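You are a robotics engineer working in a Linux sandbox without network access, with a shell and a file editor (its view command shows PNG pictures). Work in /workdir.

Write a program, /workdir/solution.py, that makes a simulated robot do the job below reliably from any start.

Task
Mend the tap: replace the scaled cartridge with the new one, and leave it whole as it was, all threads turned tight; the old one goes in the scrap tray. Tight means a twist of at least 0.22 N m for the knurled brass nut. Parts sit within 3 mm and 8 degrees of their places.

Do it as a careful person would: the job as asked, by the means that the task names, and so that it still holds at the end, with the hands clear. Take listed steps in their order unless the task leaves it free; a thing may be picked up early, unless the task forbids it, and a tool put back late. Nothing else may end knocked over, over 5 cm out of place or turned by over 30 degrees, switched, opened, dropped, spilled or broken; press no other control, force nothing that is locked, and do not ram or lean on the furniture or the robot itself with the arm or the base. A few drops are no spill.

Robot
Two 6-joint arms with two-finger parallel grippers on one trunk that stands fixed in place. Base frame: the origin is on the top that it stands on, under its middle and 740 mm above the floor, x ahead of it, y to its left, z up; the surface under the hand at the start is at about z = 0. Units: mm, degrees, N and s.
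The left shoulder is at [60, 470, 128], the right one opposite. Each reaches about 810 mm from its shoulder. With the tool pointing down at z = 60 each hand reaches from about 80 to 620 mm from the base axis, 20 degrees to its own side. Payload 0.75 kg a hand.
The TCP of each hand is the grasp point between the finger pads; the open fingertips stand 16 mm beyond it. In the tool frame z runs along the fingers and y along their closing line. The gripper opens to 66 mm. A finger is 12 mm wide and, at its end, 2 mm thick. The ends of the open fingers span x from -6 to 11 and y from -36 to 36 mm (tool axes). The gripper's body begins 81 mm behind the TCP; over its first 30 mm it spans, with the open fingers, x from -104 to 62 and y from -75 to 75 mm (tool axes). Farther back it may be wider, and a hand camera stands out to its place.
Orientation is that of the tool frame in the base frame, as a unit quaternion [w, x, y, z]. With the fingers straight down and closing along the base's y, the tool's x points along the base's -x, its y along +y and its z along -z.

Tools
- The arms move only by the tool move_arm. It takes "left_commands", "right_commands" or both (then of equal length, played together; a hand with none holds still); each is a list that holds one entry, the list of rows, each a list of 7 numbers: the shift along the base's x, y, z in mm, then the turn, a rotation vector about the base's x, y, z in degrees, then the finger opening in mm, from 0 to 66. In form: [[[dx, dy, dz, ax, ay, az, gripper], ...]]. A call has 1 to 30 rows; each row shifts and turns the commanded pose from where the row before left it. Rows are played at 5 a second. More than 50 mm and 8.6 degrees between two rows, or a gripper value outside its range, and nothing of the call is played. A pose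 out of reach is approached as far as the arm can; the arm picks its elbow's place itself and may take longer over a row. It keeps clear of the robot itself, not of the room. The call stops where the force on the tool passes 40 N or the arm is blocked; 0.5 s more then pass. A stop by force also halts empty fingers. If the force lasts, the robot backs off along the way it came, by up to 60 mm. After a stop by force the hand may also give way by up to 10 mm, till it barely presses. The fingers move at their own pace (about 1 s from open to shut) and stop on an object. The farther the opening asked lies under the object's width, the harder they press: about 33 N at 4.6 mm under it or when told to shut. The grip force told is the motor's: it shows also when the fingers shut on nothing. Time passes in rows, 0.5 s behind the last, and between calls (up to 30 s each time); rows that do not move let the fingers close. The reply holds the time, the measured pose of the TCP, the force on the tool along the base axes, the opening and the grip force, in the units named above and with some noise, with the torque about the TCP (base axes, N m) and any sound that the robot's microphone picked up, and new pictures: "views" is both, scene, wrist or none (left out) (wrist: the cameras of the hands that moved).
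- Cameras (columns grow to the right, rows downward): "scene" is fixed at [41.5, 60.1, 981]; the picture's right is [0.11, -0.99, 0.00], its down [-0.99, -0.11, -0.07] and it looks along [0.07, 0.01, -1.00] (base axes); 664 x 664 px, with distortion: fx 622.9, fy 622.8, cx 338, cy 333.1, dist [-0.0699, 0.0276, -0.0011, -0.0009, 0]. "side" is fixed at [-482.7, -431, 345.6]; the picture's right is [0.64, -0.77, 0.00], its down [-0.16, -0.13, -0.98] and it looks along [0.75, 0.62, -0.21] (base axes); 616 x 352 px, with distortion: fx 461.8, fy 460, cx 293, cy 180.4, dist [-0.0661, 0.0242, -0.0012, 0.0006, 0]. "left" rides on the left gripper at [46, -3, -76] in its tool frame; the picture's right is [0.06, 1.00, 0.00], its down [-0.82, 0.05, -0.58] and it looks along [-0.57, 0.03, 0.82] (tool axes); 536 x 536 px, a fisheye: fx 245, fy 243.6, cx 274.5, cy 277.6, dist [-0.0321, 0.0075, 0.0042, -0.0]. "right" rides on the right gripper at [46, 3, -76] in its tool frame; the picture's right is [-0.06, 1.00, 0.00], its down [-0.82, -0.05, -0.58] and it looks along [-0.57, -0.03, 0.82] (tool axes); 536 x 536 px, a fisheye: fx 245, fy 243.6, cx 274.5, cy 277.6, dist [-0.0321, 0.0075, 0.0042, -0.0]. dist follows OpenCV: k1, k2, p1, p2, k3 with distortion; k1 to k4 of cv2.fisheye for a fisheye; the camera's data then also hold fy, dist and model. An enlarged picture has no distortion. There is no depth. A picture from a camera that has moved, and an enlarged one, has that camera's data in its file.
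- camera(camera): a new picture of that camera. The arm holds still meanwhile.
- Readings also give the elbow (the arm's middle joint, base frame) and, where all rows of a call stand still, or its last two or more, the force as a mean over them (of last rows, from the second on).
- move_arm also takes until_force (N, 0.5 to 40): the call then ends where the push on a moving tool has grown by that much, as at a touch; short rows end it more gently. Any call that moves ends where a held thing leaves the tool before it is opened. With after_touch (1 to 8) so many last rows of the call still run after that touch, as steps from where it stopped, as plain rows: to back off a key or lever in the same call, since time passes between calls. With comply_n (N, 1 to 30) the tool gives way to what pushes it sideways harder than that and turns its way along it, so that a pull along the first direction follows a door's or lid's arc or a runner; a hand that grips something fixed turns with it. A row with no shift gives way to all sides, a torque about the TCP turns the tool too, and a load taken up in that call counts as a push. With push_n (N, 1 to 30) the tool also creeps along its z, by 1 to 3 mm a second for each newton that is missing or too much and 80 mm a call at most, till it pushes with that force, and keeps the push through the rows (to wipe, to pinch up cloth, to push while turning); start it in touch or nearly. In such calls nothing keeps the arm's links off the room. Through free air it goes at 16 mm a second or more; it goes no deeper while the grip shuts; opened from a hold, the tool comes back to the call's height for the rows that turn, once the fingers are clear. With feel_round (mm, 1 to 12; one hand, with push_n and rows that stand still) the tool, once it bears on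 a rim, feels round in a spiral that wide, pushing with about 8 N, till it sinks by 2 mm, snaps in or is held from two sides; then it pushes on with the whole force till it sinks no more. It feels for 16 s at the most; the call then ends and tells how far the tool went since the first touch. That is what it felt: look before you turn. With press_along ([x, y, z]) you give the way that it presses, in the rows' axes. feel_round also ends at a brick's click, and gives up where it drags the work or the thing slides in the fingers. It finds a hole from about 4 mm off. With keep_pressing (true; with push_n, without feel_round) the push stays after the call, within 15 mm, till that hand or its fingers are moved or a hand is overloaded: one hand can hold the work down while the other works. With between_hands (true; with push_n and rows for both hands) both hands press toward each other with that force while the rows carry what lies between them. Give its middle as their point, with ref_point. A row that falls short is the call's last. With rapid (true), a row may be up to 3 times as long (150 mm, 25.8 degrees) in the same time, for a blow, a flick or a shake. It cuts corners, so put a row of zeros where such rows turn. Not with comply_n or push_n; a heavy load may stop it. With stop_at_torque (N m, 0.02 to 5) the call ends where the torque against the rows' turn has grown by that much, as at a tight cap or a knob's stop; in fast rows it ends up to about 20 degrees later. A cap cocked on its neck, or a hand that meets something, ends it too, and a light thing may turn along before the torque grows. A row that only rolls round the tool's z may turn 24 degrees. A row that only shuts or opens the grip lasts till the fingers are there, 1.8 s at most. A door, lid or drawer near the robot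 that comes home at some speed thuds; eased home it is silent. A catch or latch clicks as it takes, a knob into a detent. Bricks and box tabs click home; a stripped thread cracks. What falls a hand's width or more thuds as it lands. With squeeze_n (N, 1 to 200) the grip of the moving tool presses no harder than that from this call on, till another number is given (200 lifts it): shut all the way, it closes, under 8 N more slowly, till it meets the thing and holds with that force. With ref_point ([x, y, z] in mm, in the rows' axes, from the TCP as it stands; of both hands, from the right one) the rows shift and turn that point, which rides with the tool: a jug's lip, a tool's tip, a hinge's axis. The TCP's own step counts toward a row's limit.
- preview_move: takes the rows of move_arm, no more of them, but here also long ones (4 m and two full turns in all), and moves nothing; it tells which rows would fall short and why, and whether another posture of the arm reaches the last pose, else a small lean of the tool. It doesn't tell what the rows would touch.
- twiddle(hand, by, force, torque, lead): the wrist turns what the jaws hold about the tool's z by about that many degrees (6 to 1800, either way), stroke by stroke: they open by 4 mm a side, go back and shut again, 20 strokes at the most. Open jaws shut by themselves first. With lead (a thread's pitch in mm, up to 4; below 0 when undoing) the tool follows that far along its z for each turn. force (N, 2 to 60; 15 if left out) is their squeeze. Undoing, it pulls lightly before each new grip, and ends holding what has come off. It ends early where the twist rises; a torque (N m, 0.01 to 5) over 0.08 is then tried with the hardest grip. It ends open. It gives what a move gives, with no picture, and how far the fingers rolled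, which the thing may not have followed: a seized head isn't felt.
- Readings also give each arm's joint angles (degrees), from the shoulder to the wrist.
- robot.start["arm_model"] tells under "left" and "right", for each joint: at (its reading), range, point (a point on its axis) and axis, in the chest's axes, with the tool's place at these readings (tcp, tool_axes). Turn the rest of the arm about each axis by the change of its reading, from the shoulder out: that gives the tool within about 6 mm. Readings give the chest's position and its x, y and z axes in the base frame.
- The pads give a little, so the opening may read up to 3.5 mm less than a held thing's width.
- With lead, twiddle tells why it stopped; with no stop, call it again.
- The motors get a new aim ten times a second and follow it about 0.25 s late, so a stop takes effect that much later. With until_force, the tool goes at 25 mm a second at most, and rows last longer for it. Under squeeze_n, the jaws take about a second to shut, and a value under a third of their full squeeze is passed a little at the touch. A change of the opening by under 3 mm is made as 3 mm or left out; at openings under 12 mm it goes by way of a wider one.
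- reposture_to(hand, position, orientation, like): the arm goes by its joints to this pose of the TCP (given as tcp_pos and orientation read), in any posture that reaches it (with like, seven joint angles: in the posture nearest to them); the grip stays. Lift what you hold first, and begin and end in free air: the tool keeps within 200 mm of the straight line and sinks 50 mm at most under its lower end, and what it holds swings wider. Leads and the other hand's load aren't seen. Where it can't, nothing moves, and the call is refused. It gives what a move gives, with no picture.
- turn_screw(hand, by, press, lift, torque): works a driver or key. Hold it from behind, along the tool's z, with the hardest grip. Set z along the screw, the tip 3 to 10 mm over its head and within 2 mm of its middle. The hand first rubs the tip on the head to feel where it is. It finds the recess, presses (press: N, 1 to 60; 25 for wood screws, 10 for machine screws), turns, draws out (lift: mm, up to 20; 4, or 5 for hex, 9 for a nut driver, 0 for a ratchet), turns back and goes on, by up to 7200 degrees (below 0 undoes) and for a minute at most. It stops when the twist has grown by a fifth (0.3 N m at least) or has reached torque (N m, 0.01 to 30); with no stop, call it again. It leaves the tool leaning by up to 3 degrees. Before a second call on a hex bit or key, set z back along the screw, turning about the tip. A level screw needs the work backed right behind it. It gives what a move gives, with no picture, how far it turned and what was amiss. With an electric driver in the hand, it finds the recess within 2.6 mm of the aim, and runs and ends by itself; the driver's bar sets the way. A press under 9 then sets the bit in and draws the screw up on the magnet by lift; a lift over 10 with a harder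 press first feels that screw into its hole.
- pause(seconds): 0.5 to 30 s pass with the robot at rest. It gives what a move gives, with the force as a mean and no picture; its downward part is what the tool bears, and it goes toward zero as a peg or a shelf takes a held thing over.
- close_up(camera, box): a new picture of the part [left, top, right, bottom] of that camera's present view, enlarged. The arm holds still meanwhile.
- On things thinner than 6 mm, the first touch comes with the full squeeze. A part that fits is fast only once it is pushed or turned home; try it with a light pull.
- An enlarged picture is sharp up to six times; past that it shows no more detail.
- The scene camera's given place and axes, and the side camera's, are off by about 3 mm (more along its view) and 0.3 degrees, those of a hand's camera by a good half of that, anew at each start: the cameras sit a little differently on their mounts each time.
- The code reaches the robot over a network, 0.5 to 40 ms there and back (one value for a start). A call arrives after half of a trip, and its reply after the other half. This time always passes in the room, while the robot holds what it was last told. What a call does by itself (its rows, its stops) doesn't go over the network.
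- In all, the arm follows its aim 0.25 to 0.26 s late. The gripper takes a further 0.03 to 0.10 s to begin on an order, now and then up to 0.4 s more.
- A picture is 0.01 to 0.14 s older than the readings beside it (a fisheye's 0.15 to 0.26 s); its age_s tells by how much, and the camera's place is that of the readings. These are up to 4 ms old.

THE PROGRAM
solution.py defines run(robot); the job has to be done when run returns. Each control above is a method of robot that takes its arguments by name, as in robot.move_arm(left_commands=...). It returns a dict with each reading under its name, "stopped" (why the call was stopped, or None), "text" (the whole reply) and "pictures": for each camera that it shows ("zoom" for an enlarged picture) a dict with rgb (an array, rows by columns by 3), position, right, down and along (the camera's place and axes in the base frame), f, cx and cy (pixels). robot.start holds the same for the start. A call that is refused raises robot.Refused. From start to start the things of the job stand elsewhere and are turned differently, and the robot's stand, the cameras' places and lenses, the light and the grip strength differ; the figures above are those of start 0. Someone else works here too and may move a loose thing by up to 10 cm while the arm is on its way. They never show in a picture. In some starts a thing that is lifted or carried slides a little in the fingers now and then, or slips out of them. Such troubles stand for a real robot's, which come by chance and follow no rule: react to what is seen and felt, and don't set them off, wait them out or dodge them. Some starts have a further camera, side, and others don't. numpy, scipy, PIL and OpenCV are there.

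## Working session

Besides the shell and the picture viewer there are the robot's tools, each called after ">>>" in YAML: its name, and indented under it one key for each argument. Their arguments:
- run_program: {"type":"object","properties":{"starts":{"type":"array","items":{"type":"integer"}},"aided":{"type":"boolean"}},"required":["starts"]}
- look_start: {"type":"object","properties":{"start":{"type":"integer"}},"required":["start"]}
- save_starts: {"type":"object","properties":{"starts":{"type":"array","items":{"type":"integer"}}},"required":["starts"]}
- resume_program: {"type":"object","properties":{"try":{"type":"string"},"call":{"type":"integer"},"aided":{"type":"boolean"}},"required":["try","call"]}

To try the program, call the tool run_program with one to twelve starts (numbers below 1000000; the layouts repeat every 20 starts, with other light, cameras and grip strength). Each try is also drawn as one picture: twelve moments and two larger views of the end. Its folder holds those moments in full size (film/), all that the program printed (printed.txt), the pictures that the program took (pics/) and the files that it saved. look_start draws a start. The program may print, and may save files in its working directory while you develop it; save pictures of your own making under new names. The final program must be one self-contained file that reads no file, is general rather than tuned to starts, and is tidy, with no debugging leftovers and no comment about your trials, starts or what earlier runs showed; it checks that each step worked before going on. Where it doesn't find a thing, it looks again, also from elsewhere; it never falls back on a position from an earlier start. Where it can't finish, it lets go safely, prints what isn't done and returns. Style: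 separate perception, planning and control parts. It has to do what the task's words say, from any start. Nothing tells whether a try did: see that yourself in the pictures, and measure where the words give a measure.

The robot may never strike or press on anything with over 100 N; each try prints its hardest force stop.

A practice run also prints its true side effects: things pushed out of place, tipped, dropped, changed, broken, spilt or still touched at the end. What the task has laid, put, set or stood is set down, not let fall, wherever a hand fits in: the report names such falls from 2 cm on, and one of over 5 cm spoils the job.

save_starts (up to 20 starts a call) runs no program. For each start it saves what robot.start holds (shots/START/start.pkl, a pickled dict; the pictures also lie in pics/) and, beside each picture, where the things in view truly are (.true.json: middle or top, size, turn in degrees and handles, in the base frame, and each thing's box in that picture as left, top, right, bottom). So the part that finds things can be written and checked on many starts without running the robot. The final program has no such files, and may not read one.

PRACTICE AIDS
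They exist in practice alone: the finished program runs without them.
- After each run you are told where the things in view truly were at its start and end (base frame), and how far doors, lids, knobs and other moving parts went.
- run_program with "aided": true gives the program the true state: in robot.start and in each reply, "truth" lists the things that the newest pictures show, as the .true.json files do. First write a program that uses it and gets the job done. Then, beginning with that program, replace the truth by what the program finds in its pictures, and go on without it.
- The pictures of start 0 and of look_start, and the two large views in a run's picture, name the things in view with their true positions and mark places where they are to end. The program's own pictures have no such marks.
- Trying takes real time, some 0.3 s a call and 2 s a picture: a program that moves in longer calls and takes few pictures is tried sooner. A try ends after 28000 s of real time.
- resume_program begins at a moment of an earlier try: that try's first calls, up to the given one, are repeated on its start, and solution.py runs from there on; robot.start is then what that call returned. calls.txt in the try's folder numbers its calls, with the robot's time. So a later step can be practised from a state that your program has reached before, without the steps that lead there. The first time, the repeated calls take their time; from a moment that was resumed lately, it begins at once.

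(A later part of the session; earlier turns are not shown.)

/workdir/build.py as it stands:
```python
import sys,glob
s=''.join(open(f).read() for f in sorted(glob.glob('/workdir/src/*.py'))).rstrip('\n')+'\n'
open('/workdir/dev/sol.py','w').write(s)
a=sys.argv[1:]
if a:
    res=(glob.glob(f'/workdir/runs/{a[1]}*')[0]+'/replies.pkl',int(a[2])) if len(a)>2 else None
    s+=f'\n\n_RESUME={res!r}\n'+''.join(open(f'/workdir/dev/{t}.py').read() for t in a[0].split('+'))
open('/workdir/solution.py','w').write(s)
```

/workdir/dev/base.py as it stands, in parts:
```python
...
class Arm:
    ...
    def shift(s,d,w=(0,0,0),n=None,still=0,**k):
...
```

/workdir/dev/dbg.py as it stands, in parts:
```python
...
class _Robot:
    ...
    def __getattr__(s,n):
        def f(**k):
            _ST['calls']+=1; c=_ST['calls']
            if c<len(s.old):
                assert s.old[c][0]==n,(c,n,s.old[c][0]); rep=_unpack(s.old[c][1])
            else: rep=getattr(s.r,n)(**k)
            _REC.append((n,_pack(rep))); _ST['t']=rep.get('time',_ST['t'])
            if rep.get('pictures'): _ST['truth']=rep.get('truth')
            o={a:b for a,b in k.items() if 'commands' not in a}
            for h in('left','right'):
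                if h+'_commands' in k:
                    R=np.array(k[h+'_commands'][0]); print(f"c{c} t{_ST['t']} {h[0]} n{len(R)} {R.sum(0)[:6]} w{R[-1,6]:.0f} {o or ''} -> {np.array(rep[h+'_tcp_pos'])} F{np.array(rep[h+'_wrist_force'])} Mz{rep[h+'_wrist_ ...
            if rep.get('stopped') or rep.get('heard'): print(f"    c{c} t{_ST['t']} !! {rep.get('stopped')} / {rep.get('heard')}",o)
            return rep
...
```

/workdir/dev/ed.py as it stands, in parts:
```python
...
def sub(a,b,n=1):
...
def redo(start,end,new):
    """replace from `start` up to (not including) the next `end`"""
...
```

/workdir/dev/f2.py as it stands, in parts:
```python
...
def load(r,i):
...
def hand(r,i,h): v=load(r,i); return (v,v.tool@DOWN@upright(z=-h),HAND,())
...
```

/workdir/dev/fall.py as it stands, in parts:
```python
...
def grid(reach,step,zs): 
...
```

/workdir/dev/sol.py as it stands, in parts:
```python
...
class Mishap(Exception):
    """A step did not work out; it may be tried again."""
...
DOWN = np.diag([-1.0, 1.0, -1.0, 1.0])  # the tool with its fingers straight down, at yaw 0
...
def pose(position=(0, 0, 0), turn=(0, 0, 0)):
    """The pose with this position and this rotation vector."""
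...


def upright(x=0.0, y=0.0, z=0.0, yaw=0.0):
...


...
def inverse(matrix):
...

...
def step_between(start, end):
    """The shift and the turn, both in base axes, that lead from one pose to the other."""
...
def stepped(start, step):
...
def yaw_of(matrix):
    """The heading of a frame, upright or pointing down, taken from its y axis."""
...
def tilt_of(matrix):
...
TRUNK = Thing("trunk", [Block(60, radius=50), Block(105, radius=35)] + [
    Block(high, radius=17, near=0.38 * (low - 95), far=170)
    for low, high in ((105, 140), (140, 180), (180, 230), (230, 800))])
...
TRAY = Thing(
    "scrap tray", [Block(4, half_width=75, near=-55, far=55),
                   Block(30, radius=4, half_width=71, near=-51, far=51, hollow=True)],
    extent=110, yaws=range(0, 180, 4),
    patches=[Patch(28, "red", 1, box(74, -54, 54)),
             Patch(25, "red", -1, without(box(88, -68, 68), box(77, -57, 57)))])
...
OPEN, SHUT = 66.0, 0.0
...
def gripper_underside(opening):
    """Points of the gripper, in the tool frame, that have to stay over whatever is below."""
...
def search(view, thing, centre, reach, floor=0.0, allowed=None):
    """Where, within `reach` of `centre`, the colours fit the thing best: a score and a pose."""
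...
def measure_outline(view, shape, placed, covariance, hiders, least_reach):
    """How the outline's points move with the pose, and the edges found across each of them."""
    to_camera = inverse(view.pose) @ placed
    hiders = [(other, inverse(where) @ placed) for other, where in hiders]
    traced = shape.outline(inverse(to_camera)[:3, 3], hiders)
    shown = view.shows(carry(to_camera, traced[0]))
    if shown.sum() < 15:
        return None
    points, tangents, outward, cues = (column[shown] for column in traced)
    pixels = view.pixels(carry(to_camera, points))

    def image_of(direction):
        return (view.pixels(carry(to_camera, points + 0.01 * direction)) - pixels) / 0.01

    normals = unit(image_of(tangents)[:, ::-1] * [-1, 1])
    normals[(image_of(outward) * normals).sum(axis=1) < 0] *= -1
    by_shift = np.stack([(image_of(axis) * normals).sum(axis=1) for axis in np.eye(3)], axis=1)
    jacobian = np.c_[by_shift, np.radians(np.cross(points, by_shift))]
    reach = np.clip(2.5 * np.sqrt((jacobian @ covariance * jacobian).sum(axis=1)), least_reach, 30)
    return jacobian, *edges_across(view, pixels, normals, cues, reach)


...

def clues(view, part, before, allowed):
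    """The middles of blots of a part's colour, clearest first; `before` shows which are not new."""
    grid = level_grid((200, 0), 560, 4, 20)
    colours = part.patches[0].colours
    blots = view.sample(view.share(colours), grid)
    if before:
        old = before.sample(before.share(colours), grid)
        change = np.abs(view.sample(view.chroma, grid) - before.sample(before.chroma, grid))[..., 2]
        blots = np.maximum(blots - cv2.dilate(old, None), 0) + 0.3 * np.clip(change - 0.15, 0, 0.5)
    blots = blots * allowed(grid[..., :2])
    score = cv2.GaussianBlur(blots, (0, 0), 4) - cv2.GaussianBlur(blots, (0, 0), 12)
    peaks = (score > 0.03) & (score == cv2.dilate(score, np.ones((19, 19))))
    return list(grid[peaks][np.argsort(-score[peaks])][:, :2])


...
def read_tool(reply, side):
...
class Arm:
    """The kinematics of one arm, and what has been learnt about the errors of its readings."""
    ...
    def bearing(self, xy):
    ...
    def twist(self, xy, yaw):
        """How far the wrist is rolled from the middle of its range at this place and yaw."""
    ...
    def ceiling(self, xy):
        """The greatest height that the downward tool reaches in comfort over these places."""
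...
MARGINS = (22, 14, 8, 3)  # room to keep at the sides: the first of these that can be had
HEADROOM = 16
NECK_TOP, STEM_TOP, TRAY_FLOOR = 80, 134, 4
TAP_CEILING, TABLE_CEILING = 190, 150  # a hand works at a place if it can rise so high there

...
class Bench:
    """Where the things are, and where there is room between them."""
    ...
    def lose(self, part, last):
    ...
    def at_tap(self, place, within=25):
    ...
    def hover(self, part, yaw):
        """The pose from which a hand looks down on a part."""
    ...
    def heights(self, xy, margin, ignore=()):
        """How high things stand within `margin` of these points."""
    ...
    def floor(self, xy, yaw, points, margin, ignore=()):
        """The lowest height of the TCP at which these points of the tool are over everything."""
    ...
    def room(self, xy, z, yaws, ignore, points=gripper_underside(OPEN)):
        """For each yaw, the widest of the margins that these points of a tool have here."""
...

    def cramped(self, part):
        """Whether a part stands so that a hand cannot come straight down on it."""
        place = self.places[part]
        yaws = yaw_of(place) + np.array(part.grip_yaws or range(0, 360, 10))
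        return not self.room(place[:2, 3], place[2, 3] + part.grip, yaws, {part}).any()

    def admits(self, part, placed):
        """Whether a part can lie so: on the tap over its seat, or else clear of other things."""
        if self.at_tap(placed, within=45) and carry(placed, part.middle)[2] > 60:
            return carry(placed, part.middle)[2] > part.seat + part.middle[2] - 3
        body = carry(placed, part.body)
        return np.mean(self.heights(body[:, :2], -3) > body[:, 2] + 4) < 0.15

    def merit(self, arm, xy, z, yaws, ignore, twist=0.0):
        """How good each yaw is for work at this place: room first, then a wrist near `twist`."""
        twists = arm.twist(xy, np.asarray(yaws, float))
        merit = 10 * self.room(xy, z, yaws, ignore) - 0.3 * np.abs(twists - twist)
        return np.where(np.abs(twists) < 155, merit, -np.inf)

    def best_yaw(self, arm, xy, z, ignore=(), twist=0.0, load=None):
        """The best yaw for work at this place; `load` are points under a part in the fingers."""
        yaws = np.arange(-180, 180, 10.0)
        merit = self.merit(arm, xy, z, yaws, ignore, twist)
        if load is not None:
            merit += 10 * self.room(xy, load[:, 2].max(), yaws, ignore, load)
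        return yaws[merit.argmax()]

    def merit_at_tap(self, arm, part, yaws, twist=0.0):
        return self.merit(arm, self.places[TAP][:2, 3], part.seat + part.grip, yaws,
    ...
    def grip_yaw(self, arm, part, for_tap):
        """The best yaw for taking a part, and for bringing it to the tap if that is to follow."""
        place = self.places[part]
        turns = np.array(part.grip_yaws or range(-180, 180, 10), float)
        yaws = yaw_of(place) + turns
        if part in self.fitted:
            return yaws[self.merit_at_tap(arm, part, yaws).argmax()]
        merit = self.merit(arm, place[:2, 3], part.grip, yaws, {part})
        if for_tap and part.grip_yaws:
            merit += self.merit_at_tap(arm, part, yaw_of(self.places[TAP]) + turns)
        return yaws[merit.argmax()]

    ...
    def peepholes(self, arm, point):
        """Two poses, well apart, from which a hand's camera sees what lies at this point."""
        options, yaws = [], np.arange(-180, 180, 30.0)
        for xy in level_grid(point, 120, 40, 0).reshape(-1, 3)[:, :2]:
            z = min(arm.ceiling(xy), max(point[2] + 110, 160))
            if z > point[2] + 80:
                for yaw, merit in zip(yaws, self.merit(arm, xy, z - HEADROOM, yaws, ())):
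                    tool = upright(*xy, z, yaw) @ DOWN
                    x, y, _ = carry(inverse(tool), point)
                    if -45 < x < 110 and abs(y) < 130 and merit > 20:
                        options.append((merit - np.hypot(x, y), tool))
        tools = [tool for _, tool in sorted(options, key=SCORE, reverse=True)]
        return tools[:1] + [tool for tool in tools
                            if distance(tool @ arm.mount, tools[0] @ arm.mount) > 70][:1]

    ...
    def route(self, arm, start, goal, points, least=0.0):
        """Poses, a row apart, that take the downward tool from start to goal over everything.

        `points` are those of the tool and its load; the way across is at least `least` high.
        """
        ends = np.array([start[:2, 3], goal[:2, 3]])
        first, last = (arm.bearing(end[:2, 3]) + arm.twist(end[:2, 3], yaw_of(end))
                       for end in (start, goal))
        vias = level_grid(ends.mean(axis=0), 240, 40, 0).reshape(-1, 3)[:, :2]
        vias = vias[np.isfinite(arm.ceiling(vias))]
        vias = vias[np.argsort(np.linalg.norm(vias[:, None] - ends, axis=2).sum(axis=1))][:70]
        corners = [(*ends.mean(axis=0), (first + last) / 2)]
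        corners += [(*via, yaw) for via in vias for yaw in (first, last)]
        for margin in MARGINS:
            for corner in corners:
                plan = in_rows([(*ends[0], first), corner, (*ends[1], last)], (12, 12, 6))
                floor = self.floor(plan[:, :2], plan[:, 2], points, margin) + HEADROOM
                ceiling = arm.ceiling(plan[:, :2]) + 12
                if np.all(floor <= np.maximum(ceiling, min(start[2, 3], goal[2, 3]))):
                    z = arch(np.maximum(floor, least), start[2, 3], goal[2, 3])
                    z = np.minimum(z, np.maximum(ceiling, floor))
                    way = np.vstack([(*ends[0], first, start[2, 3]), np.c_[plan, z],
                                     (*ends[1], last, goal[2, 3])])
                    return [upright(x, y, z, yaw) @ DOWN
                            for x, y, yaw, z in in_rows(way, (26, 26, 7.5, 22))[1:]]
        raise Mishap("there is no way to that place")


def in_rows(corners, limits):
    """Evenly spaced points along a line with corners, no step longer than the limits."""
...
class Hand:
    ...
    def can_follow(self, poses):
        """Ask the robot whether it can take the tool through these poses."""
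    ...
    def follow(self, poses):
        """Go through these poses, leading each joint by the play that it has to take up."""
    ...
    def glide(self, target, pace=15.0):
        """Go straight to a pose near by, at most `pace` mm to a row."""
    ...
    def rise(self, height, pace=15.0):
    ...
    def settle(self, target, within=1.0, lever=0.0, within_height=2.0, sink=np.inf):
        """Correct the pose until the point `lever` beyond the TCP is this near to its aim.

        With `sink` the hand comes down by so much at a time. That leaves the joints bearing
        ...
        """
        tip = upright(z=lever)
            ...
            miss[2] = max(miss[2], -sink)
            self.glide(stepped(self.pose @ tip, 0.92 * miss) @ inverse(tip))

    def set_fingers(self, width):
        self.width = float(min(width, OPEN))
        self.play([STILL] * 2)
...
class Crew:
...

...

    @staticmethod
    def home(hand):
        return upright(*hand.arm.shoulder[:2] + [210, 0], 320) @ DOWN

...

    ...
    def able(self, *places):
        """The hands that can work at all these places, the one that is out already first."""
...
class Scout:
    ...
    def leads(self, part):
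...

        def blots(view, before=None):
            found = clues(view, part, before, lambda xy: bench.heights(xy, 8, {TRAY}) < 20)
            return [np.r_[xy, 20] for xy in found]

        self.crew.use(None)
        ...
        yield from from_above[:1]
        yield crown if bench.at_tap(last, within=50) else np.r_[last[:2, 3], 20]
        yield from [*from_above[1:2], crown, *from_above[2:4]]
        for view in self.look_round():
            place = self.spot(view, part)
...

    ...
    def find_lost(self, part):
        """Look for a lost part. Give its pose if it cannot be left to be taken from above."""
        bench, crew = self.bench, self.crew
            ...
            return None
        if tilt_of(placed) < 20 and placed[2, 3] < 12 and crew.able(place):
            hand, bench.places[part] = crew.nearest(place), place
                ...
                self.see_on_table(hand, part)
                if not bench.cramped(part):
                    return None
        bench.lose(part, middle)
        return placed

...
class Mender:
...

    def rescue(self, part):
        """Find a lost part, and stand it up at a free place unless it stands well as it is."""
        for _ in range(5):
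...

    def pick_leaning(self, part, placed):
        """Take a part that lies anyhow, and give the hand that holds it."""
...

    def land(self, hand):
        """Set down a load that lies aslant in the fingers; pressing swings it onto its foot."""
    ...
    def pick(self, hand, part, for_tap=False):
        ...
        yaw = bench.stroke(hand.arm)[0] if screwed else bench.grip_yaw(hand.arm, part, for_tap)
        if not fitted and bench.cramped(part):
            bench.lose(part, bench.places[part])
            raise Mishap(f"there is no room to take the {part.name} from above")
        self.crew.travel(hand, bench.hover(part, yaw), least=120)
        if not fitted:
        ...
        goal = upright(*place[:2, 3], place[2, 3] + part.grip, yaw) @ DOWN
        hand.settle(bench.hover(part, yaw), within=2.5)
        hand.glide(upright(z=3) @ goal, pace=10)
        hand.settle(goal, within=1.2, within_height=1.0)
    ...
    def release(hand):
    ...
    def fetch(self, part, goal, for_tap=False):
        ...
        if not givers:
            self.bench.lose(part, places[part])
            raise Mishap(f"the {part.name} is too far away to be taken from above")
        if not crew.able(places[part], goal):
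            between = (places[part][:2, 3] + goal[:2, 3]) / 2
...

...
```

>>> run_program:
  starts: [11,2,5,7]
  aided: true

```text
start 11: the program ran to its end; ended at 390 s after 263 calls; force stops 0; side effects: none; picture: runs/038_start11/film.png
truly, at the start (base frame, mm): cartridge middle [5.0, -92.0, 43.0], turned 13.0 degrees; chrome dome cover middle [171.0, 50.0, 87.0], turned -180.0 degrees; chrome tap lever middle [171.0, 82.0, 135.0], turned -180.0 degrees; scrap tray top [276.0, -134.0, 4.0], turned -55.0 degrees; tap leaflet middle [446.0, 267.0, 133.0], turned -82.0 degrees; scrap tray middle [276.0, -134.0, 15.0], turned -55.0 degrees
truly, at the end (base frame, mm): cartridge middle [5.0, -92.0, 43.0], turned 13.0 degrees; red clamp ring middle [166.0, 236.0, 4.0], turned -167.0 degrees; knurled brass nut middle [263.0, 321.0, 16.0], turned -57.0 degrees; chrome dome cover middle [42.0, 143.0, 29.0], turned 161.0 degrees; chrome tap lever middle [270.0, 190.0, 18.0], turned -160.0 degrees; scaled cartridge middle [277.0, -136.0, 47.0], turned 149.0 degrees; scrap tray top [276.0, -134.0, 4.0], turned -55.0 degrees; scrap tray middle [276.0, -134.0, 15.0], turned -55.0 degrees; tap leaflet middle [446.0, 267.0, 133.0], turned -82.0 degrees
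  the left arm stopped: forced: the held thing left the tool
  the new cartridge is not between the fingers as it should be
  there is no way to that place
  there is no way to that place
  there is no way to that place
  there is no way to that place
  there is no way to that place
  there is no way to that place
  there is no way to that place
Stopped: it went wrong again and again. Not done: fit the new cartridge; fit the ring; fit the nut; fit the dome cover; fit the lever; move the hands clear.

start 2: the program ran to its end; ended at 258 s after 149 calls; force stops 0; side effects: none; picture: runs/038_start2/film.png
truly, at the start (base frame, mm): cartridge middle [120.0, -122.0, 43.0], turned -86.0 degrees; chrome dome cover middle [271.0, 50.0, 87.0], turned -180.0 degrees; chrome tap lever middle [271.0, 82.0, 135.0], turned -180.0 degrees; scrap tray top [248.0, -272.0, 4.0], turned -91.0 degrees; scrap tray middle [248.0, -272.0, 15.0], turned -91.0 degrees; tap leaflet middle [577.0, 22.0, 133.0], turned -102.0 degrees
truly, at the end (base frame, mm): cartridge middle [120.0, -122.0, 43.0], turned -86.0 degrees; red clamp ring middle [200.0, 74.0, 4.0], turned 173.0 degrees; knurled brass nut middle [338.0, 238.0, 16.0], turned -52.0 degrees; chrome dome cover middle [400.0, 134.0, 29.0], turned -160.0 degrees; chrome tap lever middle [162.0, 185.0, 18.0], turned 171.0 degrees; scaled cartridge middle [271.0, 49.0, 91.0], turned 179.0 degrees; scrap tray top [248.0, -272.0, 4.0], turned -91.0 degrees; scrap tray middle [248.0, -272.0, 15.0], turned -91.0 degrees; tap leaflet middle [577.0, 22.0, 133.0], turned -102.0 degrees
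  File "solution.py", line 2173, in run
  File "solution.py", line 2320, in _att
  File "solution.py", line 1819, in attempt
  File "solution.py", line 1830, in recover
  File "solution.py", line 1866, in rescue
  File "solution.py", line 1875, in pick_leaning
  File "solution.py", line 2226, in _dswing
  File "solution.py", line 1515, in swing_in
  File "solution.py", line 2230, in _dcan
  File "solution.py", line 1405, in can_follow
  File "solution.py", line 2277, in f
KeyError: 'left_tcp_pos'

start 5: the program ran to its end; ended at 139 s after 42 calls; force stops 0; side effects: none; picture: runs/038_start5/film.png
truly, at the start (base frame, mm): cartridge middle [119.0, -29.0, 43.0], turned -45.0 degrees; chrome dome cover middle [271.0, 100.0, 87.0], turned -180.0 degrees; chrome tap lever middle [271.0, 132.0, 135.0], turned 180.0 degrees; scrap tray top [377.0, -146.0, 4.0], turned -125.0 degrees; tap leaflet middle [488.0, 309.0, 133.0], turned -99.0 degrees; scrap tray middle [377.0, -146.0, 15.0], turned -125.0 degrees
truly, at the end (base frame, mm): cartridge middle [118.0, -34.0, 43.0], turned -46.0 degrees; red clamp ring middle [271.0, 100.0, 94.0], turned 180.0 degrees; knurled brass nut middle [271.0, 100.0, 88.0], turned -180.0 degrees; chrome dome cover middle [271.0, 100.0, 87.0], turned 180.0 degrees; chrome tap lever middle [130.0, 35.0, 13.0], turned 177.0 degrees; scaled cartridge middle [271.0, 99.0, 91.0], turned 180.0 degrees; scrap tray top [377.0, -146.0, 4.0], turned -125.0 degrees; scrap tray middle [377.0, -146.0, 15.0], turned -125.0 degrees
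  File "solution.py", line 2173, in run
  File "solution.py", line 2320, in _att
  File "solution.py", line 1819, in attempt
  File "solution.py", line 1830, in recover
  File "solution.py", line 1866, in rescue
  File "solution.py", line 1875, in pick_leaning
  File "solution.py", line 2226, in _dswing
  File "solution.py", line 1515, in swing_in
  File "solution.py", line 2230, in _dcan
  File "solution.py", line 1405, in can_follow
  File "solution.py", line 2277, in f
KeyError: 'left_tcp_pos'

start 7: the program ran to its end; ended at 219 s after 68 calls; force stops 0; side effects: none; picture: runs/038_start7/film.png
truly, at the start (base frame, mm): cartridge middle [194.0, -145.0, 43.0], turned 36.0 degrees; chrome dome cover middle [221.0, 0.0, 87.0], turned -180.0 degrees; chrome tap lever middle [221.0, 32.0, 135.0], turned 180.0 degrees; scrap tray top [224.0, -308.0, 4.0], turned -108.0 degrees; tap leaflet middle [441.0, 103.0, 133.0], turned -108.0 degrees; scrap tray middle [224.0, -308.0, 15.0], turned -108.0 degrees
truly, at the end (base frame, mm): cartridge middle [194.0, -145.0, 43.0], turned 36.0 degrees; red clamp ring middle [221.0, 0.0, 94.0], turned -180.0 degrees; knurled brass nut middle [221.0, 0.0, 88.0], turned -180.0 degrees; chrome dome cover middle [222.0, 7.0, 118.0], turned -179.0 degrees; chrome tap lever middle [123.0, 146.0, 18.0], turned 171.0 degrees; scaled cartridge middle [221.0, -1.0, 91.0], turned -180.0 degrees; scrap tray top [224.0, -308.0, 4.0], turned -108.0 degrees; tap leaflet middle [441.0, 103.0, 133.0], turned -108.0 degrees; scrap tray middle [224.0, -308.0, 15.0], turned -108.0 degrees
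  File "solution.py", line 2173, in run
  File "solution.py", line 2320, in _att
  File "solution.py", line 1819, in attempt
  File "solution.py", line 1830, in recover
  File "solution.py", line 1866, in rescue
  File "solution.py", line 1875, in pick_leaning
  File "solution.py", line 2226, in _dswing
  File "solution.py", line 1515, in swing_in
  File "solution.py", line 2230, in _dcan
  File "solution.py", line 1405, in can_follow
  File "solution.py", line 2277, in f
KeyError: 'left_tcp_pos'
```

```bash
cd /workdir; sed -i "s/if h+'_commands' in k:/if h+'_commands' in k and n=='move_arm':/" dev/dbg.py; grep -n "!!" runs/038_start{2,5,7}/log.txt | grep -v "torque grew" | cut -c1-220; sed -n '/^fit the new/,$p' runs/038_start11/log.txt | cut -c1-200 | head -60; tail -22 runs/038_start11/trace.txt | cut -c1-200
```

```text
runs/038_start2/log.txt:22:    c21 t35.6 !! None / pop {}
runs/038_start2/log.txt:35:    c42 t67.9 !! None / pop {}
runs/038_start2/log.txt:94:    c133 t207.0 !! None / thud {}
runs/038_start2/log.txt:95:    c134 !! forced drop of ring: the held thing left the tool
runs/038_start2/log.txt:99:   #33 t232 !! likeness ring at [200.  76.  20.] s0.48 mid[201.   77.    5.7] t5 true [200.0, 74.0] z0.0 y173.0 t0
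runs/038_start2/log.txt:123:    t=_swing(self,hand,ways); print(f"    c{_ST['calls']} t{_ST['t']:.0f} !! swing_in {hand.side} "+('NONE' if t is None else f"{t[:3,3]} y{yaw_of(t):.0f} lean{lean_of(t):.0f}"+(f" left{tilt_o
runs/038_start5/log.txt:22:    c21 t35.6 !! None / pop {}
runs/038_start5/log.txt:25:    c23 t38.3 !! None / thud {}
runs/038_start5/log.txt:26:    c24 !! forced drop of lever: the held thing left the tool
runs/038_start5/log.txt:30:   #14 t64 !! likeness lever at [132.  32.  20.] s0.24 mid[130.8  62.   11.3] t170 true [130.0, 35.0] z-11.0 y177.0 t174
runs/038_start5/log.txt:31:   #15 t102 !! likeness lever at [189.  112.6  20. ] s0.07 mid[136.5  67.8   8.7] t166 true [130.0, 35.0] z-11.0 y177.0 t174
runs/038_start5/log.txt:53:    t=_swing(self,hand,ways); print(f"    c{_ST['calls']} t{_ST['t']:.0f} !! swing_in {hand.side} "+('NONE' if t is None else f"{t[:3,3]} y{yaw_of(t):.0f} lean{lean_of(t):.0f}"+(f" left{tilt_of
runs/038_start7/log.txt:22:    c22 t38.5 !! None / pop {}
runs/038_start7/log.txt:35:    c40 t67.8 !! None / pop {}
runs/038_start7/log.txt:38:    c43 !! forced drop of dome cover: the held thing left the tool
runs/038_start7/log.txt:42:   #20 t92 !! likeness dome cover at [328. 560.  20.] s-0.28 mid[407.2 534.2  64.7] t123 true [223.0, 16.0] z81.0 y178.0 t31
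runs/038_start7/log.txt:43:   #21 t124 !! likeness dome cover at [243.9  73.6  20. ] s0.12 mid[231.4  41.1  26. ] t102 true [223.0, 16.0] z81.0 y178.0 t31
runs/038_start7/log.txt:44:   #22 t156 !! likeness dome cover at [264.  16.  20.] s0.01 mid[231.8  13.7  39.7] t153 true [222.0, 7.0] z82.0 y-179.0 t16
runs/038_start7/log.txt:45:   #23 t182 !! likeness dome cover at [220.9   2.4 100. ] s0.30 mid[222.9  10.9 120.2] t16 true [222.0, 7.0] z82.0 y-179.0 t16
runs/038_start7/log.txt:67:    t=_swing(self,hand,ways); print(f"    c{_ST['calls']} t{_ST['t']:.0f} !! swing_in {hand.side} "+('NONE' if t is None else f"{t[:3,3]} y{yaw_of(t):.0f} lean{lean_of(t):.0f}"+(f" left{tilt_of
fit the new cartridge
   #63 t317 search new cartridge (None,25) s0.81 [  6.4 -98.    0. ] y-0.0 t0.0 true [5.0, -92.0] z0.0 y13.0 t0
   #64 t317 match new cartridge s0.73 [  6.  -96.9  -2.3] y12.8 t0.4 d[-0.4  1.1 -2.3  0.3 -0.3 12.8] true [5.0, -92.0] z0.0 y13.0 t0
   #65 t317 match new cartridge s0.73 [  6.  -96.9  -2.4] y13.7 t0.4 d[  0.2   1.1  -2.4   0.2  -0.4 -16.3] true [5.0, -92.0] z0.0 y13.0 t0
   #66 t317 match new cartridge s0.51 [  5.6 -96.1  -3. ] y-23.5 t1.3 d[-1.7  1.3 -3.   1.1  0.8  6.5] true [5.0, -92.0] z0.0 y13.0 t0
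    c217 settle x12 [  8.3 -92.4 119. ] y95 o32.0 M0.00 miss [-2.3 -4.5 -1.3 -0.4 -0.2  8.3]
    c230 settle x12 [  7.8 -92.6 118.8] y96 o32.0 M-0.03 miss [ -1.8  -4.3 -40.2  -0.3  -0.3   8.1]
    c231 set_fingers[0.0] x1 [  7.6 -93.2 118.7] y96 o0.0 M-0.01 under [  7.3 -93.1  37.7]
  the new cartridge is not between the fingers as it should be
    c232 set_fingers[0.0] x1 [  7.6 -93.2 118.7] y96 o0.0 M-0.05 under [  7.3 -93.1  37.7]
    c234 set_fingers[66.0] x1 [  7.9 -93.9 118.9] y96 o65.9 M-0.07 under [  7.7 -94.1  37.9]
  there is no way to that place
    c236 set_fingers[66.0] x1 [  6.7 -91.1 199.1] y96 o65.9 M0.04
    c238 set_fingers[66.0] x1 [  6.7 -91.6 199.8] y96 o65.9 M0.01
  there is no way to that place
    c240 set_fingers[66.0] x1 [  6.6 -91.3 201. ] y96 o65.9 M0.04
    c242 set_fingers[66.0] x1 [  6.8 -91.9 202.5] y96 o65.9 M0.05
  there is no way to that place
    c244 set_fingers[66.0] x1 [  6.4 -91.2 203.6] y96 o65.9 M0.02
    c246 set_fingers[66.0] x1 [  6.6 -91.5 205. ] y95 o65.9 M0.05
  there is no way to that place
    c248 set_fingers[66.0] x1 [  6.2 -91.3 206.1] y95 o65.9 M0.07
    c250 set_fingers[66.0] x1 [  6.4 -92.  207.5] y95 o65.9 M0.03
  there is no way to that place
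    c252 set_fingers[66.0] x1 [  6.6 -91.7 208.4] y95 o65.9 M0.01
    c254 set_fingers[66.0] x1 [  6.4 -91.9 211.2] y95 o65.9 M0.03
  there is no way to that place
    c256 set_fingers[66.0] x1 [  6.3 -91.8 212. ] y95 o65.9 M0.03
    c258 set_fingers[66.0] x1 [  6.3 -92.  213.3] y95 o65.9 M-0.01
  there is no way to that place
Stopped: it went wrong again and again. Not done: fit the new cartridge; fit the ring; fit the nut; fit the dome cover; fit the lever; move the hands clear.
    c260 set_fingers[66.0] x1 [  6.4 -91.8 214.4] y95 o65.9 M0.02
    c262 set_fingers[66.0] x1 [  6.5 -92.4 215.2] y95 o65.9 M0.04
c242 t355.4 r n2 [0. 0. 0. 0. 0. 0.] w66  -> [  8.8 -95.4 202.6] F[ 0.1 -0.3 -1.8] Mz0.05 o65.9  
c243 t356.6 r n3 [0. 0. 0. 0. 0. 0.] w66  -> [  8.8 -95.3 202.9] F[ 0.3  0.3 -2.2] Mz0.04 o65.9  
c244 t360.7 r n2 [0. 0. 0. 0. 0. 0.] w66  -> [  8.5 -94.7 203.7] F[-0.4  0.3 -1.3] Mz0.02 o65.9  
c245 t361.4 r n1 [0.  0.  2.5 0.  0.  0. ] w66  -> [  8.6 -95.1 204.9] F[ 0.9 -1.1 -2.1] Mz0.08 o65.9  
c246 t362.4 r n2 [0. 0. 0. 0. 0. 0.] w66  -> [  8.6 -95.  205.1] F[ 0.5 -0.7 -1.5] Mz0.05 o65.9  
c247 t363.5 r n3 [0. 0. 0. 0. 0. 0.] w66  -> [  8.5 -94.9 205.4] F[ 0.9 -0.7 -1.6] Mz0.06 o65.9  
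c248 t367.6 r n2 [0. 0. 0. 0. 0. 0.] w66  -> [  8.3 -94.8 206.2] F[ 0.8 -0.4 -1. ] Mz0.07 o65.9  
c249 t368.3 r n1 [0.  0.  2.5 0.  0.  0. ] w66  -> [  8.4 -95.5 207.3] F[ 0.3  0.  -2.4] Mz0.02 o65.9  
c250 t369.2 r n2 [0. 0. 0. 0. 0. 0.] w66  -> [  8.4 -95.5 207.6] F[ 0.6 -0.7 -2.9] Mz0.03 o65.9  
c251 t370.4 r n3 [0. 0. 0. 0. 0. 0.] w66  -> [  8.3 -95.5 207.6] F[-0.9 -0.3 -2.1] Mz0.0 o65.9  
c252 t373.6 r n2 [0. 0. 0. 0. 0. 0.] w66  -> [  8.6 -95.2 208.5] F[-0.8  0.5 -2.1] Mz0.01 o65.9  
c253 t374.3 r n1 [0.  0.  2.5 0.  0.  0. ] w66  -> [  8.4 -95.5 211.1] F[ 0.6 -1.6 -2.4] Mz0.02 o65.9  
c254 t375.3 r n2 [0. 0. 0. 0. 0. 0.] w66  -> [  8.4 -95.5 211.3] F[ 0.4 -1.6 -0.8] Mz0.03 o65.9  
c255 t376.4 r n3 [0. 0. 0. 0. 0. 0.] w66  -> [  8.4 -95.4 211.5] F[ 0.3  0.3 -1.8] Mz0.01 o65.9  
c256 t380.4 r n2 [0. 0. 0. 0. 0. 0.] w66  -> [  8.3 -95.4 212.1] F[-0.8  0.5 -1.6] Mz0.03 o65.9  
c257 t381.1 r n1 [0.  0.  2.5 0.  0.  0. ] w66  -> [  8.4 -95.6 213.2] F[ 0.5 -0.8 -1.8] Mz0.03 o65.9  
c258 t382.1 r n2 [0. 0. 0. 0. 0. 0.] w66  -> [  8.3 -95.6 213.4] F[ 0.5 -0.7 -1.8] Mz-0.01 o65.9  
c259 t383.2 r n3 [0. 0. 0. 0. 0. 0.] w66  -> [  8.3 -95.5 213.7] F[ 0.  -1.2 -2.4] Mz0.05 o65.9  
c260 t387.2 r n2 [0. 0. 0. 0. 0. 0.] w66  -> [  8.4 -95.4 214.5] F[ 0.5 -0.3 -2. ] Mz0.02 o65.9  
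c261 t387.9 r n1 [0.  0.  2.5 0.  0.  0. ] w66  -> [  8.5 -96.1 214.8] F[ 0.  -1.2 -1.7] Mz0.06 o65.9  
c262 t388.9 r n2 [0. 0. 0. 0. 0. 0.] w66  -> [  8.5 -96.  215.3] F[ 0.8 -1.2 -2.8] Mz0.04 o65.9  
c263 t390.0 r n3 [0. 0. 0. 0. 0. 0.] w66  -> [  8.3 -95.9 215.5] F[ 0.2  0.1 -2.2] Mz0.04 o65.9  
```

```bash
cd /workdir/dev; cat > ex23.py <<'EOF'

import re
def _run(robot):
    robot=robot.r; out=[]
    T0=read_tool(robot.start,'right'); arm=Arm(robot.start,'right')
    for b in (-130,-100,-70,-40,-10,20):
      for z in (20,81,125,195):
        for yaw in range(0,360,30):
            d=np.array([np.cos(np.radians(b)),np.sin(np.radians(b))])
            xy=d*210
            if abs(arm.twist(d*110,yaw))>150: continue
            dy=arm.bearing(xy)+arm.twist(xy,yaw)-yaw_of(T0)
            A=upright(*xy,z,yaw_of(T0))@DOWN
            rows=[[*map(float,step_between(T0,A)),66.],[0,0,0,0,0,float(dy),66.]]+[[*map(float,-d*6),0,0,0,0,66.]]*26
            t=robot.preview_move(right_commands=[rows])['text']; out.append((b,z,yaw,t))
    _pk.dump(out,open('prev.pkl','wb')); print(out[5][3])
EOF
cd ..; python build.py dbg+ex23
```

```text
(no output)
```

>>> run_program:
  starts: [11]
  aided: true

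```text
start 11: the program ran to its end; ended at 7 s after 240 calls; force stops 0; side effects: none; picture: runs/039_start11/film.png
truly, at the start (base frame, mm): cartridge middle [5.0, -92.0, 43.0], turned 13.0 degrees; chrome dome cover middle [171.0, 50.0, 87.0], turned -180.0 degrees; chrome tap lever middle [171.0, 82.0, 135.0], turned -180.0 degrees; scrap tray top [276.0, -134.0, 4.0], turned -55.0 degrees; tap leaflet middle [446.0, 267.0, 133.0], turned -82.0 degrees; scrap tray middle [276.0, -134.0, 15.0], turned -55.0 degrees
truly, at the end (base frame, mm): cartridge middle [5.0, -92.0, 43.0], turned 13.0 degrees; chrome dome cover middle [171.0, 50.0, 87.0], turned -180.0 degrees; chrome tap lever middle [171.0, 82.0, 135.0], turned -180.0 degrees; scrap tray top [276.0, -134.0, 4.0], turned -55.0 degrees; tap leaflet middle [446.0, 267.0, 133.0], turned -82.0 degrees; scrap tray middle [276.0, -134.0, 15.0], turned -55.0 degrees
right hand would fall short: row 21, 22, 23, 24, 25, 26, 27, 28 (row 21: the arm would meet the robot's body; short by 8.0 mm and 0.0 degrees; no clear posture reaches the last pose from here)
```

```bash
cd /workdir/dev; cat > trunk1.py <<'EOF'
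from tools import *
import re
R=pickle.load(open('/workdir/runs/039_start11/prev.pkl','rb')); b=Bench(); last=None; G=gripper_underside(OPEN)
for be,z,yaw,t in R:
    m=re.search(r'fall short: row ([\d, ]+)',t); d=np.array([np.cos(np.radians(be)),np.sin(np.radians(be))])
    rows=[int(x) for x in m.group(1).split(',')] if m else [29]
    rows=[r for r in rows if r>=2] or [29]
    r=210-6*(rows[0]-3)
    mine=next((rr for rr in range(210,40,-3) if b.floor(d*(rr-3),np.array(float(yaw)),G,3)>z),40)
    if (be,z)!=last: print(f'\nb{be} z{z}:',end=' '); last=(be,z)
    print(f"{yaw}:{r}/{mine}{'!' if r>mine else ''}{'' if 'body' in t or not m else '?'}",end=' ')
EOF
python trunk1.py
```

```text
b-130 z20: 0:96/126 30:96/150 60:144/171 90:108/162 120:102/171 150:102/144 180:96/126 210:78/141 240:84/129 330:102/141 
b-130 z81: 0:108/126 30:78/144 60:150/171 90:132/162 120:90/171 150:114/144 180:102/126 210:78/141 240:96/129 330:108/141 
b-130 z125: 0:114/126 30:90/144 60:156/171 90:150/162 120:96/171 150:120/144 180:114/126 210:90/141 240:96/129 330:114/141 
b-130 z195: 0:120/126 30:108/144 60:144/171 90:168/162! 120:120/171 150:120/144 180:120/126 210:102/141 240:78/129 330:114/141 
b-100 z20: 0:102/114 30:90/126 60:84/150 90:132/144 120:96/132 150:102/120 180:102/117 210:96/123 240:72/111 330:102/120 
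b-100 z81: 0:90/99 30:90/111 60:66/126 90:132/126! 120:120/132 150:84/111 180:96/99 210:90/111 240:60/99 330:84/111 
b-100 z125: 0:90/99 30:90/102 60:72/102 90:126/126 120:126/132 150:78/111 180:96/99 210:96/102 240:66/99 330:66/105 
b-100 z195: 0:72/99 30:78/93 60:72/102 90:54/126 120:120/129 150:84/108 180:72/99 210:84/90 240:72/99 330:54/87 
b-70 z20: 0:102/120 30:102/114 60:90/126 90:90/150 120:126/144 150:90/120 180:102/120 210:102/117 240:96/123 330:90/111 
b-70 z81: 0:78/102 30:84/87 60:72/102 90:54/117 120:114/117 150:96/114 180:78/102 210:84/87 240:78/102 330:60/87 
b-70 z125: 0:66/90 30:72/81 60:72/87 90:54/75 120:102/108 150:96/114 180:60/93 210:78/81 240:72/87 330:54/72 
b-70 z195: 0:54/60 30:54/72 60:54/66 90:54/75 120:54/99 150:90/105 180:54/63 210:54/72 240:60/66 330:54/51! 
b-40 z20: 0:90/111 30:102/120 60:102/114 90:96/126 120:96/150 150:120/144 180:90/120 210:108/120 300:72/111 330:84/105 
b-40 z81: 0:60/81 30:78/93 60:78/87 90:66/96 120:54/114 150:102/111 180:72/90 210:78/93 300:54/81 330:60/72 
b-40 z125: 0:54/69 30:60/81 60:60/69 90:60/84 120:54/84 150:90/99 180:72/90 210:60/84 300:54/69 330:54/57 
b-40 z195: 0:54/42! 30:54/60 60:54/51! 90:54/57 120:54/45! 150:66/81 180:60/84 210:54/63 300:54/45! 330:54/42! 
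b-10 z20: 0:78/105 30:90/111 60:108/120 90:102/114 120:96/126 150:102/150 180:120/144 210:90/120 300:96/123 330:78/111 
b-10 z81: 0:60/69 30:60/75 60:78/90 90:72/87 120:60/90 150:84/114 180:96/111 210:60/75 300:66/87 330:54/75 
b-10 z125: 0:54/51! 30:54/63 60:54/72 90:60/66 120:54/78 150:66/99 180:84/93 210:54/63 300:54/75 330:54/60 
b-10 z195: 0:54/40! 30:54/45! 60:54/54 90:54/45! 120:54/60 150:54/78 180:60/75 210:54/51! 300:54/57 330:54/42! 
b20 z20: 0:84/111 30:78/105 60:96/111 90:108/120 120:102/114 150:96/126 180:114/150 210:120/144 300:108/117 330:96/123 
b20 z81: 0:60/72 30:54/72 60:66/75 90:78/90 120:78/87 150:60/84 180:96/114 210:96/111 300:78/87 330:66/78 
b20 z125: 0:54/57 30:54/57 60:54/63 90:60/69 120:60/69 150:54/63 180:84/99 210:78/99 300:60/69 330:54/60 
b20 z195: 0:216/40!? 30:216/42!? 60:216/54!? 90:216/51!? 120:216/51!? 150:216/42!? 180:216/78!? 210:216/81!? 300:216/51!? 330:216/42!? 
```

```bash
cd /workdir/dev; cat > e.py <<'EOF'
from ed import *
redo("    def cramped(self, part):","    def admits(","")
sub('''        twists = arm.twist(xy, np.asarray(yaws, float))
        merit = 10 * self.room(xy, z, yaws, ignore) - 0.3 * np.abs(twists - twist)
        return np.where(np.abs(twists) < 155, merit, -np.inf)
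''','''        twists, room = arm.twist(xy, np.asarray(yaws, float)), self.room(xy, z, yaws, ignore)
        merit = np.where(room, 10 * room, UNFIT) - 0.3 * np.abs(twists - twist)
        return np.where(np.abs(twists) < 155, merit, -np.inf)
''')
sub("HEADROOM = 16\n","HEADROOM = 16\nUNFIT = -1000  # the merit of a pose that has no room\n")
sub('''        """The best yaw for taking a part, and for bringing it to the tap if that is to follow."""''','''        """The best yaw for taking a part, and for bringing it to the tap if that is to follow.

        None means that the part has to be moved first.
        """''')
sub('''        return yaws[merit.argmax()]

    def lookouts''','''        return yaws[merit.argmax()] if merit.max() > UNFIT / 2 else None

    def lookouts''')
sub("if -45 < x < 110 and abs(y) < 130 and merit > 20:","if -45 < x < 110 and abs(y) < 130 and merit > 0:")
sub('''        for margin in MARGINS:
            for corner in corners:
                plan = in_rows([(*ends[0], first), corner, (*ends[1], last)], (12, 12, 6))
                floor = self.floor(plan[:, :2], plan[:, 2], points, margin) + HEADROOM
''','''        # As a last resort the trunk is left to the robot, which keeps clear of it by itself.
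        for margin, ignore in [*product(MARGINS, [()]), (MARGINS[-1], [TRUNK])]:
            for corner in corners:
                plan = in_rows([(*ends[0], first), corner, (*ends[1], last)], (12, 12, 6))
                floor = self.floor(plan[:, :2], plan[:, 2], points, margin, ignore) + HEADROOM
''')
sub('''            self.glide(stepped(self.pose @ tip, 0.92 * miss) @ inverse(tip))
''','''            self.glide(stepped(self.pose @ tip, 0.92 * miss) @ inverse(tip))
        if np.abs(step_between(self.pose, target)).max() > 5:
            raise Mishap(f"the {self.side} hand does not get to its aim")
''')
sub('''def clues(view, part, before, allowed):
    """The middles of blots of a part's colour, clearest first; `before` shows which are not new."""
''','''def clues(view, part, near, before, allowed):
    """The middles of blots of a part's colour, the clearest and nearest first.

    `before` is an earlier view from the same place, which shows the blots that are not new.
    """
''')
sub('''    return list(grid[peaks][np.argsort(-score[peaks])][:, :2])
''','''    score /= 1 + np.square((grid[..., :2] - near) / 250).sum(axis=-1)
    return list(grid[peaks][np.argsort(-score[peaks])])
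''')
sub('''            found = clues(view, part, before, lambda xy: bench.heights(xy, 8, {TRAY}) < 20)
            return [np.r_[xy, 20] for xy in found]
''','''            return clues(view, part, last[:2, 3], before,
                         allowed=lambda xy: bench.heights(xy, 8, {TRAY}) < 20)
''')
sub('''        yield crown if bench.at_tap(last, within=50) else np.r_[last[:2, 3], 20]
        yield from [*from_above[1:2], crown, *from_above[2:4]]
''','''        if bench.at_tap(last, within=130) and last[2, 3] > 60:
            yield crown
        yield from [np.r_[last[:2, 3], 20], *from_above[1:2], crown, *from_above[2:4]]
''')
sub('''        if tilt_of(placed) < 20 and placed[2, 3] < 12 and crew.able(place):''','''        if tilt_of(placed) < 20 and placed[2, 3] < 12:''')
sub('''                if not bench.cramped(part):
                    return None
''','''                return None
''')
sub('''"""Look for a lost part. Give its pose if it cannot be left to be taken from above."""''','''"""Look for a lost part. Note where it stands; if it does not stand, give its pose."""''')
sub('''        if not fitted and bench.cramped(part):
            bench.lose(part, bench.places[part])
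            raise Mishap(f"there is no room to take the {part.name} from above")
''','''        if yaw is None:
            self.shift(part)
''')
sub('''        hand.settle(bench.hover(part, yaw), within=2.5)
''','''        if not (fitted or hand.can_follow([bench.hover(part, yaw), goal])):
            self.shift(part)
        hand.settle(bench.hover(part, yaw), within=2.5)
''')
sub('''            self.bench.lose(part, places[part])
            raise Mishap(f"the {part.name} is too far away to be taken from above")
''','''            self.shift(part)
''')
sub('''    def pick_leaning(self, part, placed):''','''    def shift(self, part):
        """Move a part that cannot be taken from above to a free place, and begin the step anew."""
        placed = self.bench.places[part]
        self.bench.lose(part, placed)
        self.land(self.pick_leaning(part, placed))
        raise Mishap(f"the {part.name} stood awkwardly and has been moved")

    def pick_leaning(self, part, placed):''')
redo('''    @staticmethod
    def let_go(hand):''','    def rescue(','''    def let_go(self, hand):
        self.release(hand)
        hand.rise(max(min(hand.arm.ceiling(hand.pose[:2, 3]), 190) - hand.pose[2, 3], 0))
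        hand.width = OPEN

''')
sub("stand it up at a free place unless it stands well as it is","stand it up at a free place unless it stands already")
EOF
python e.py; cd ..; python build.py dbg+drop+ex22
```

```text
(no output)
```

>>> run_program:
  starts: [11,2,5,7]
  aided: true

```text
start 11: the program ran to its end; ended at 1770 s after 730 calls; force stops 0; side effects: none; picture: runs/040_start11/film.png
truly, at the start (base frame, mm): cartridge middle [5.0, -92.0, 43.0], turned 13.0 degrees; chrome dome cover middle [171.0, 50.0, 87.0], turned -180.0 degrees; chrome tap lever middle [171.0, 82.0, 135.0], turned -180.0 degrees; scrap tray top [276.0, -134.0, 4.0], turned -55.0 degrees; tap leaflet middle [446.0, 267.0, 133.0], turned -82.0 degrees; scrap tray middle [276.0, -134.0, 15.0], turned -55.0 degrees
truly, at the end (base frame, mm): cartridge middle [171.0, 49.0, 91.0], turned -179.0 degrees; chrome dome cover middle [171.0, 50.0, 87.0], turned 175.0 degrees; chrome tap lever middle [171.0, 82.0, 135.0], turned -180.0 degrees; scaled cartridge middle [274.0, -136.0, 47.0], turned 148.0 degrees; scrap tray top [276.0, -134.0, 4.0], turned -55.0 degrees; tap leaflet middle [447.0, 268.0, 133.0], turned -82.0 degrees
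  the left arm stopped: forced: the held thing left the tool
  the new cartridge stood awkwardly and has been moved
  the left arm stopped: forced: the held thing left the tool
  the left arm stopped: forced: the held thing left the tool
  the left arm stopped: stopped in row 9 (left hand): the held thing left the tool; the commanded pose is now the measured one
The tap is mended.

start 2: the program ran to its end; ended at 861 s after 487 calls; force stops 0; side effects: none; picture: runs/040_start2/film.png
truly, at the start (base frame, mm): cartridge middle [120.0, -122.0, 43.0], turned -86.0 degrees; chrome dome cover middle [271.0, 50.0, 87.0], turned -180.0 degrees; chrome tap lever middle [271.0, 82.0, 135.0], turned -180.0 degrees; scrap tray top [248.0, -272.0, 4.0], turned -91.0 degrees; scrap tray middle [248.0, -272.0, 15.0], turned -91.0 degrees; tap leaflet middle [577.0, 22.0, 133.0], turned -102.0 degrees
truly, at the end (base frame, mm): cartridge middle [271.0, 49.0, 91.0], turned 179.0 degrees; chrome dome cover middle [271.0, 50.0, 87.0], turned 179.0 degrees; chrome tap lever middle [270.0, 82.0, 135.0], turned -178.0 degrees; scaled cartridge middle [249.0, -272.0, 47.0], turned 140.0 degrees; scrap tray top [248.0, -272.0, 4.0], turned -91.0 degrees; scrap tray middle [248.0, -272.0, 15.0], turned -91.0 degrees
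  the left arm stopped: stopped in row 5 (left hand): the held thing left the tool; the commanded pose is now the measured one
  the left arm stopped: forced: the held thing left the tool
  the left arm stopped: forced: the held thing left the tool
  the left arm stopped: forced: the held thing left the tool
The tap is mended.

start 5: the program ran to its end; ended at 1881 s after 718 calls; force stops 0; side effects: none; picture: runs/040_start5/film.png
truly, at the start (base frame, mm): cartridge middle [119.0, -29.0, 43.0], turned -45.0 degrees; chrome dome cover middle [271.0, 100.0, 87.0], turned -180.0 degrees; chrome tap lever middle [271.0, 132.0, 135.0], turned 180.0 degrees; scrap tray top [377.0, -146.0, 4.0], turned -125.0 degrees; tap leaflet middle [488.0, 309.0, 133.0], turned -99.0 degrees; scrap tray middle [377.0, -146.0, 15.0], turned -125.0 degrees
truly, at the end (base frame, mm): cartridge middle [271.0, 98.0, 91.0], turned -179.0 degrees; chrome dome cover middle [271.0, 100.0, 87.0], turned -180.0 degrees; chrome tap lever middle [270.0, 132.0, 135.0], turned -178.0 degrees; scaled cartridge middle [372.0, -153.0, 47.0], turned 130.0 degrees; scrap tray top [377.0, -146.0, 4.0], turned -125.0 degrees; tap leaflet middle [488.0, 309.0, 133.0], turned -99.0 degrees
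  the left arm stopped: forced: the held thing left the tool
  the left arm stopped: forced: the held thing left the tool
  the nut is not between the fingers as it should be
  the nut is not between the fingers as it should be
  the nut is not between the fingers as it should be
  the nut is not between the fingers as it should be
  the nut is not between the fingers as it should be
  the nut is not between the fingers as it should be
  the left arm stopped: forced: the held thing left the tool
The tap is mended.

start 7: the program ran to its end; ended at 1198 s after 357 calls; force stops 0; side effects: tap nut on the floor; picture: runs/040_start7/film.png
truly, at the start (base frame, mm): cartridge middle [194.0, -145.0, 43.0], turned 36.0 degrees; chrome dome cover middle [221.0, 0.0, 87.0], turned -180.0 degrees; chrome tap lever middle [221.0, 32.0, 135.0], turned 180.0 degrees; scrap tray top [224.0, -308.0, 4.0], turned -108.0 degrees; tap leaflet middle [441.0, 103.0, 133.0], turned -108.0 degrees; scrap tray middle [224.0, -308.0, 15.0], turned -108.0 degrees
truly, at the end (base frame, mm): cartridge middle [194.0, -145.0, 43.0], turned 36.0 degrees; red clamp ring middle [222.0, 0.0, 94.0], turned -180.0 degrees; chrome dome cover middle [275.0, 198.0, 29.0], turned -32.0 degrees; chrome tap lever middle [121.0, 148.0, 18.0], turned 173.0 degrees; scaled cartridge middle [221.0, -1.0, 91.0], turned -180.0 degrees; scrap tray top [224.0, -308.0, 4.0], turned -108.0 degrees; scrap tray middle [224.0, -308.0, 15.0], turned -108.0 degrees
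  the left arm stopped: forced: the held thing left the tool
  the left arm stopped: forced: the held thing left the tool
  the nut is not between the fingers as it should be
  no hand can get at the nut
  no hand can get at the nut
  no hand can get at the nut
  the nut is not between the fingers as it should be
  no hand can get at the nut
  the nut is not between the fingers as it should be
Stopped: it went wrong again and again. Not done: take off the nut; take off the ring; put the scaled cartridge into the scrap tray; fit the new cartridge; fit the ring; fit the nut; fit the dome cover; fit the lever; move the hands clear.
```

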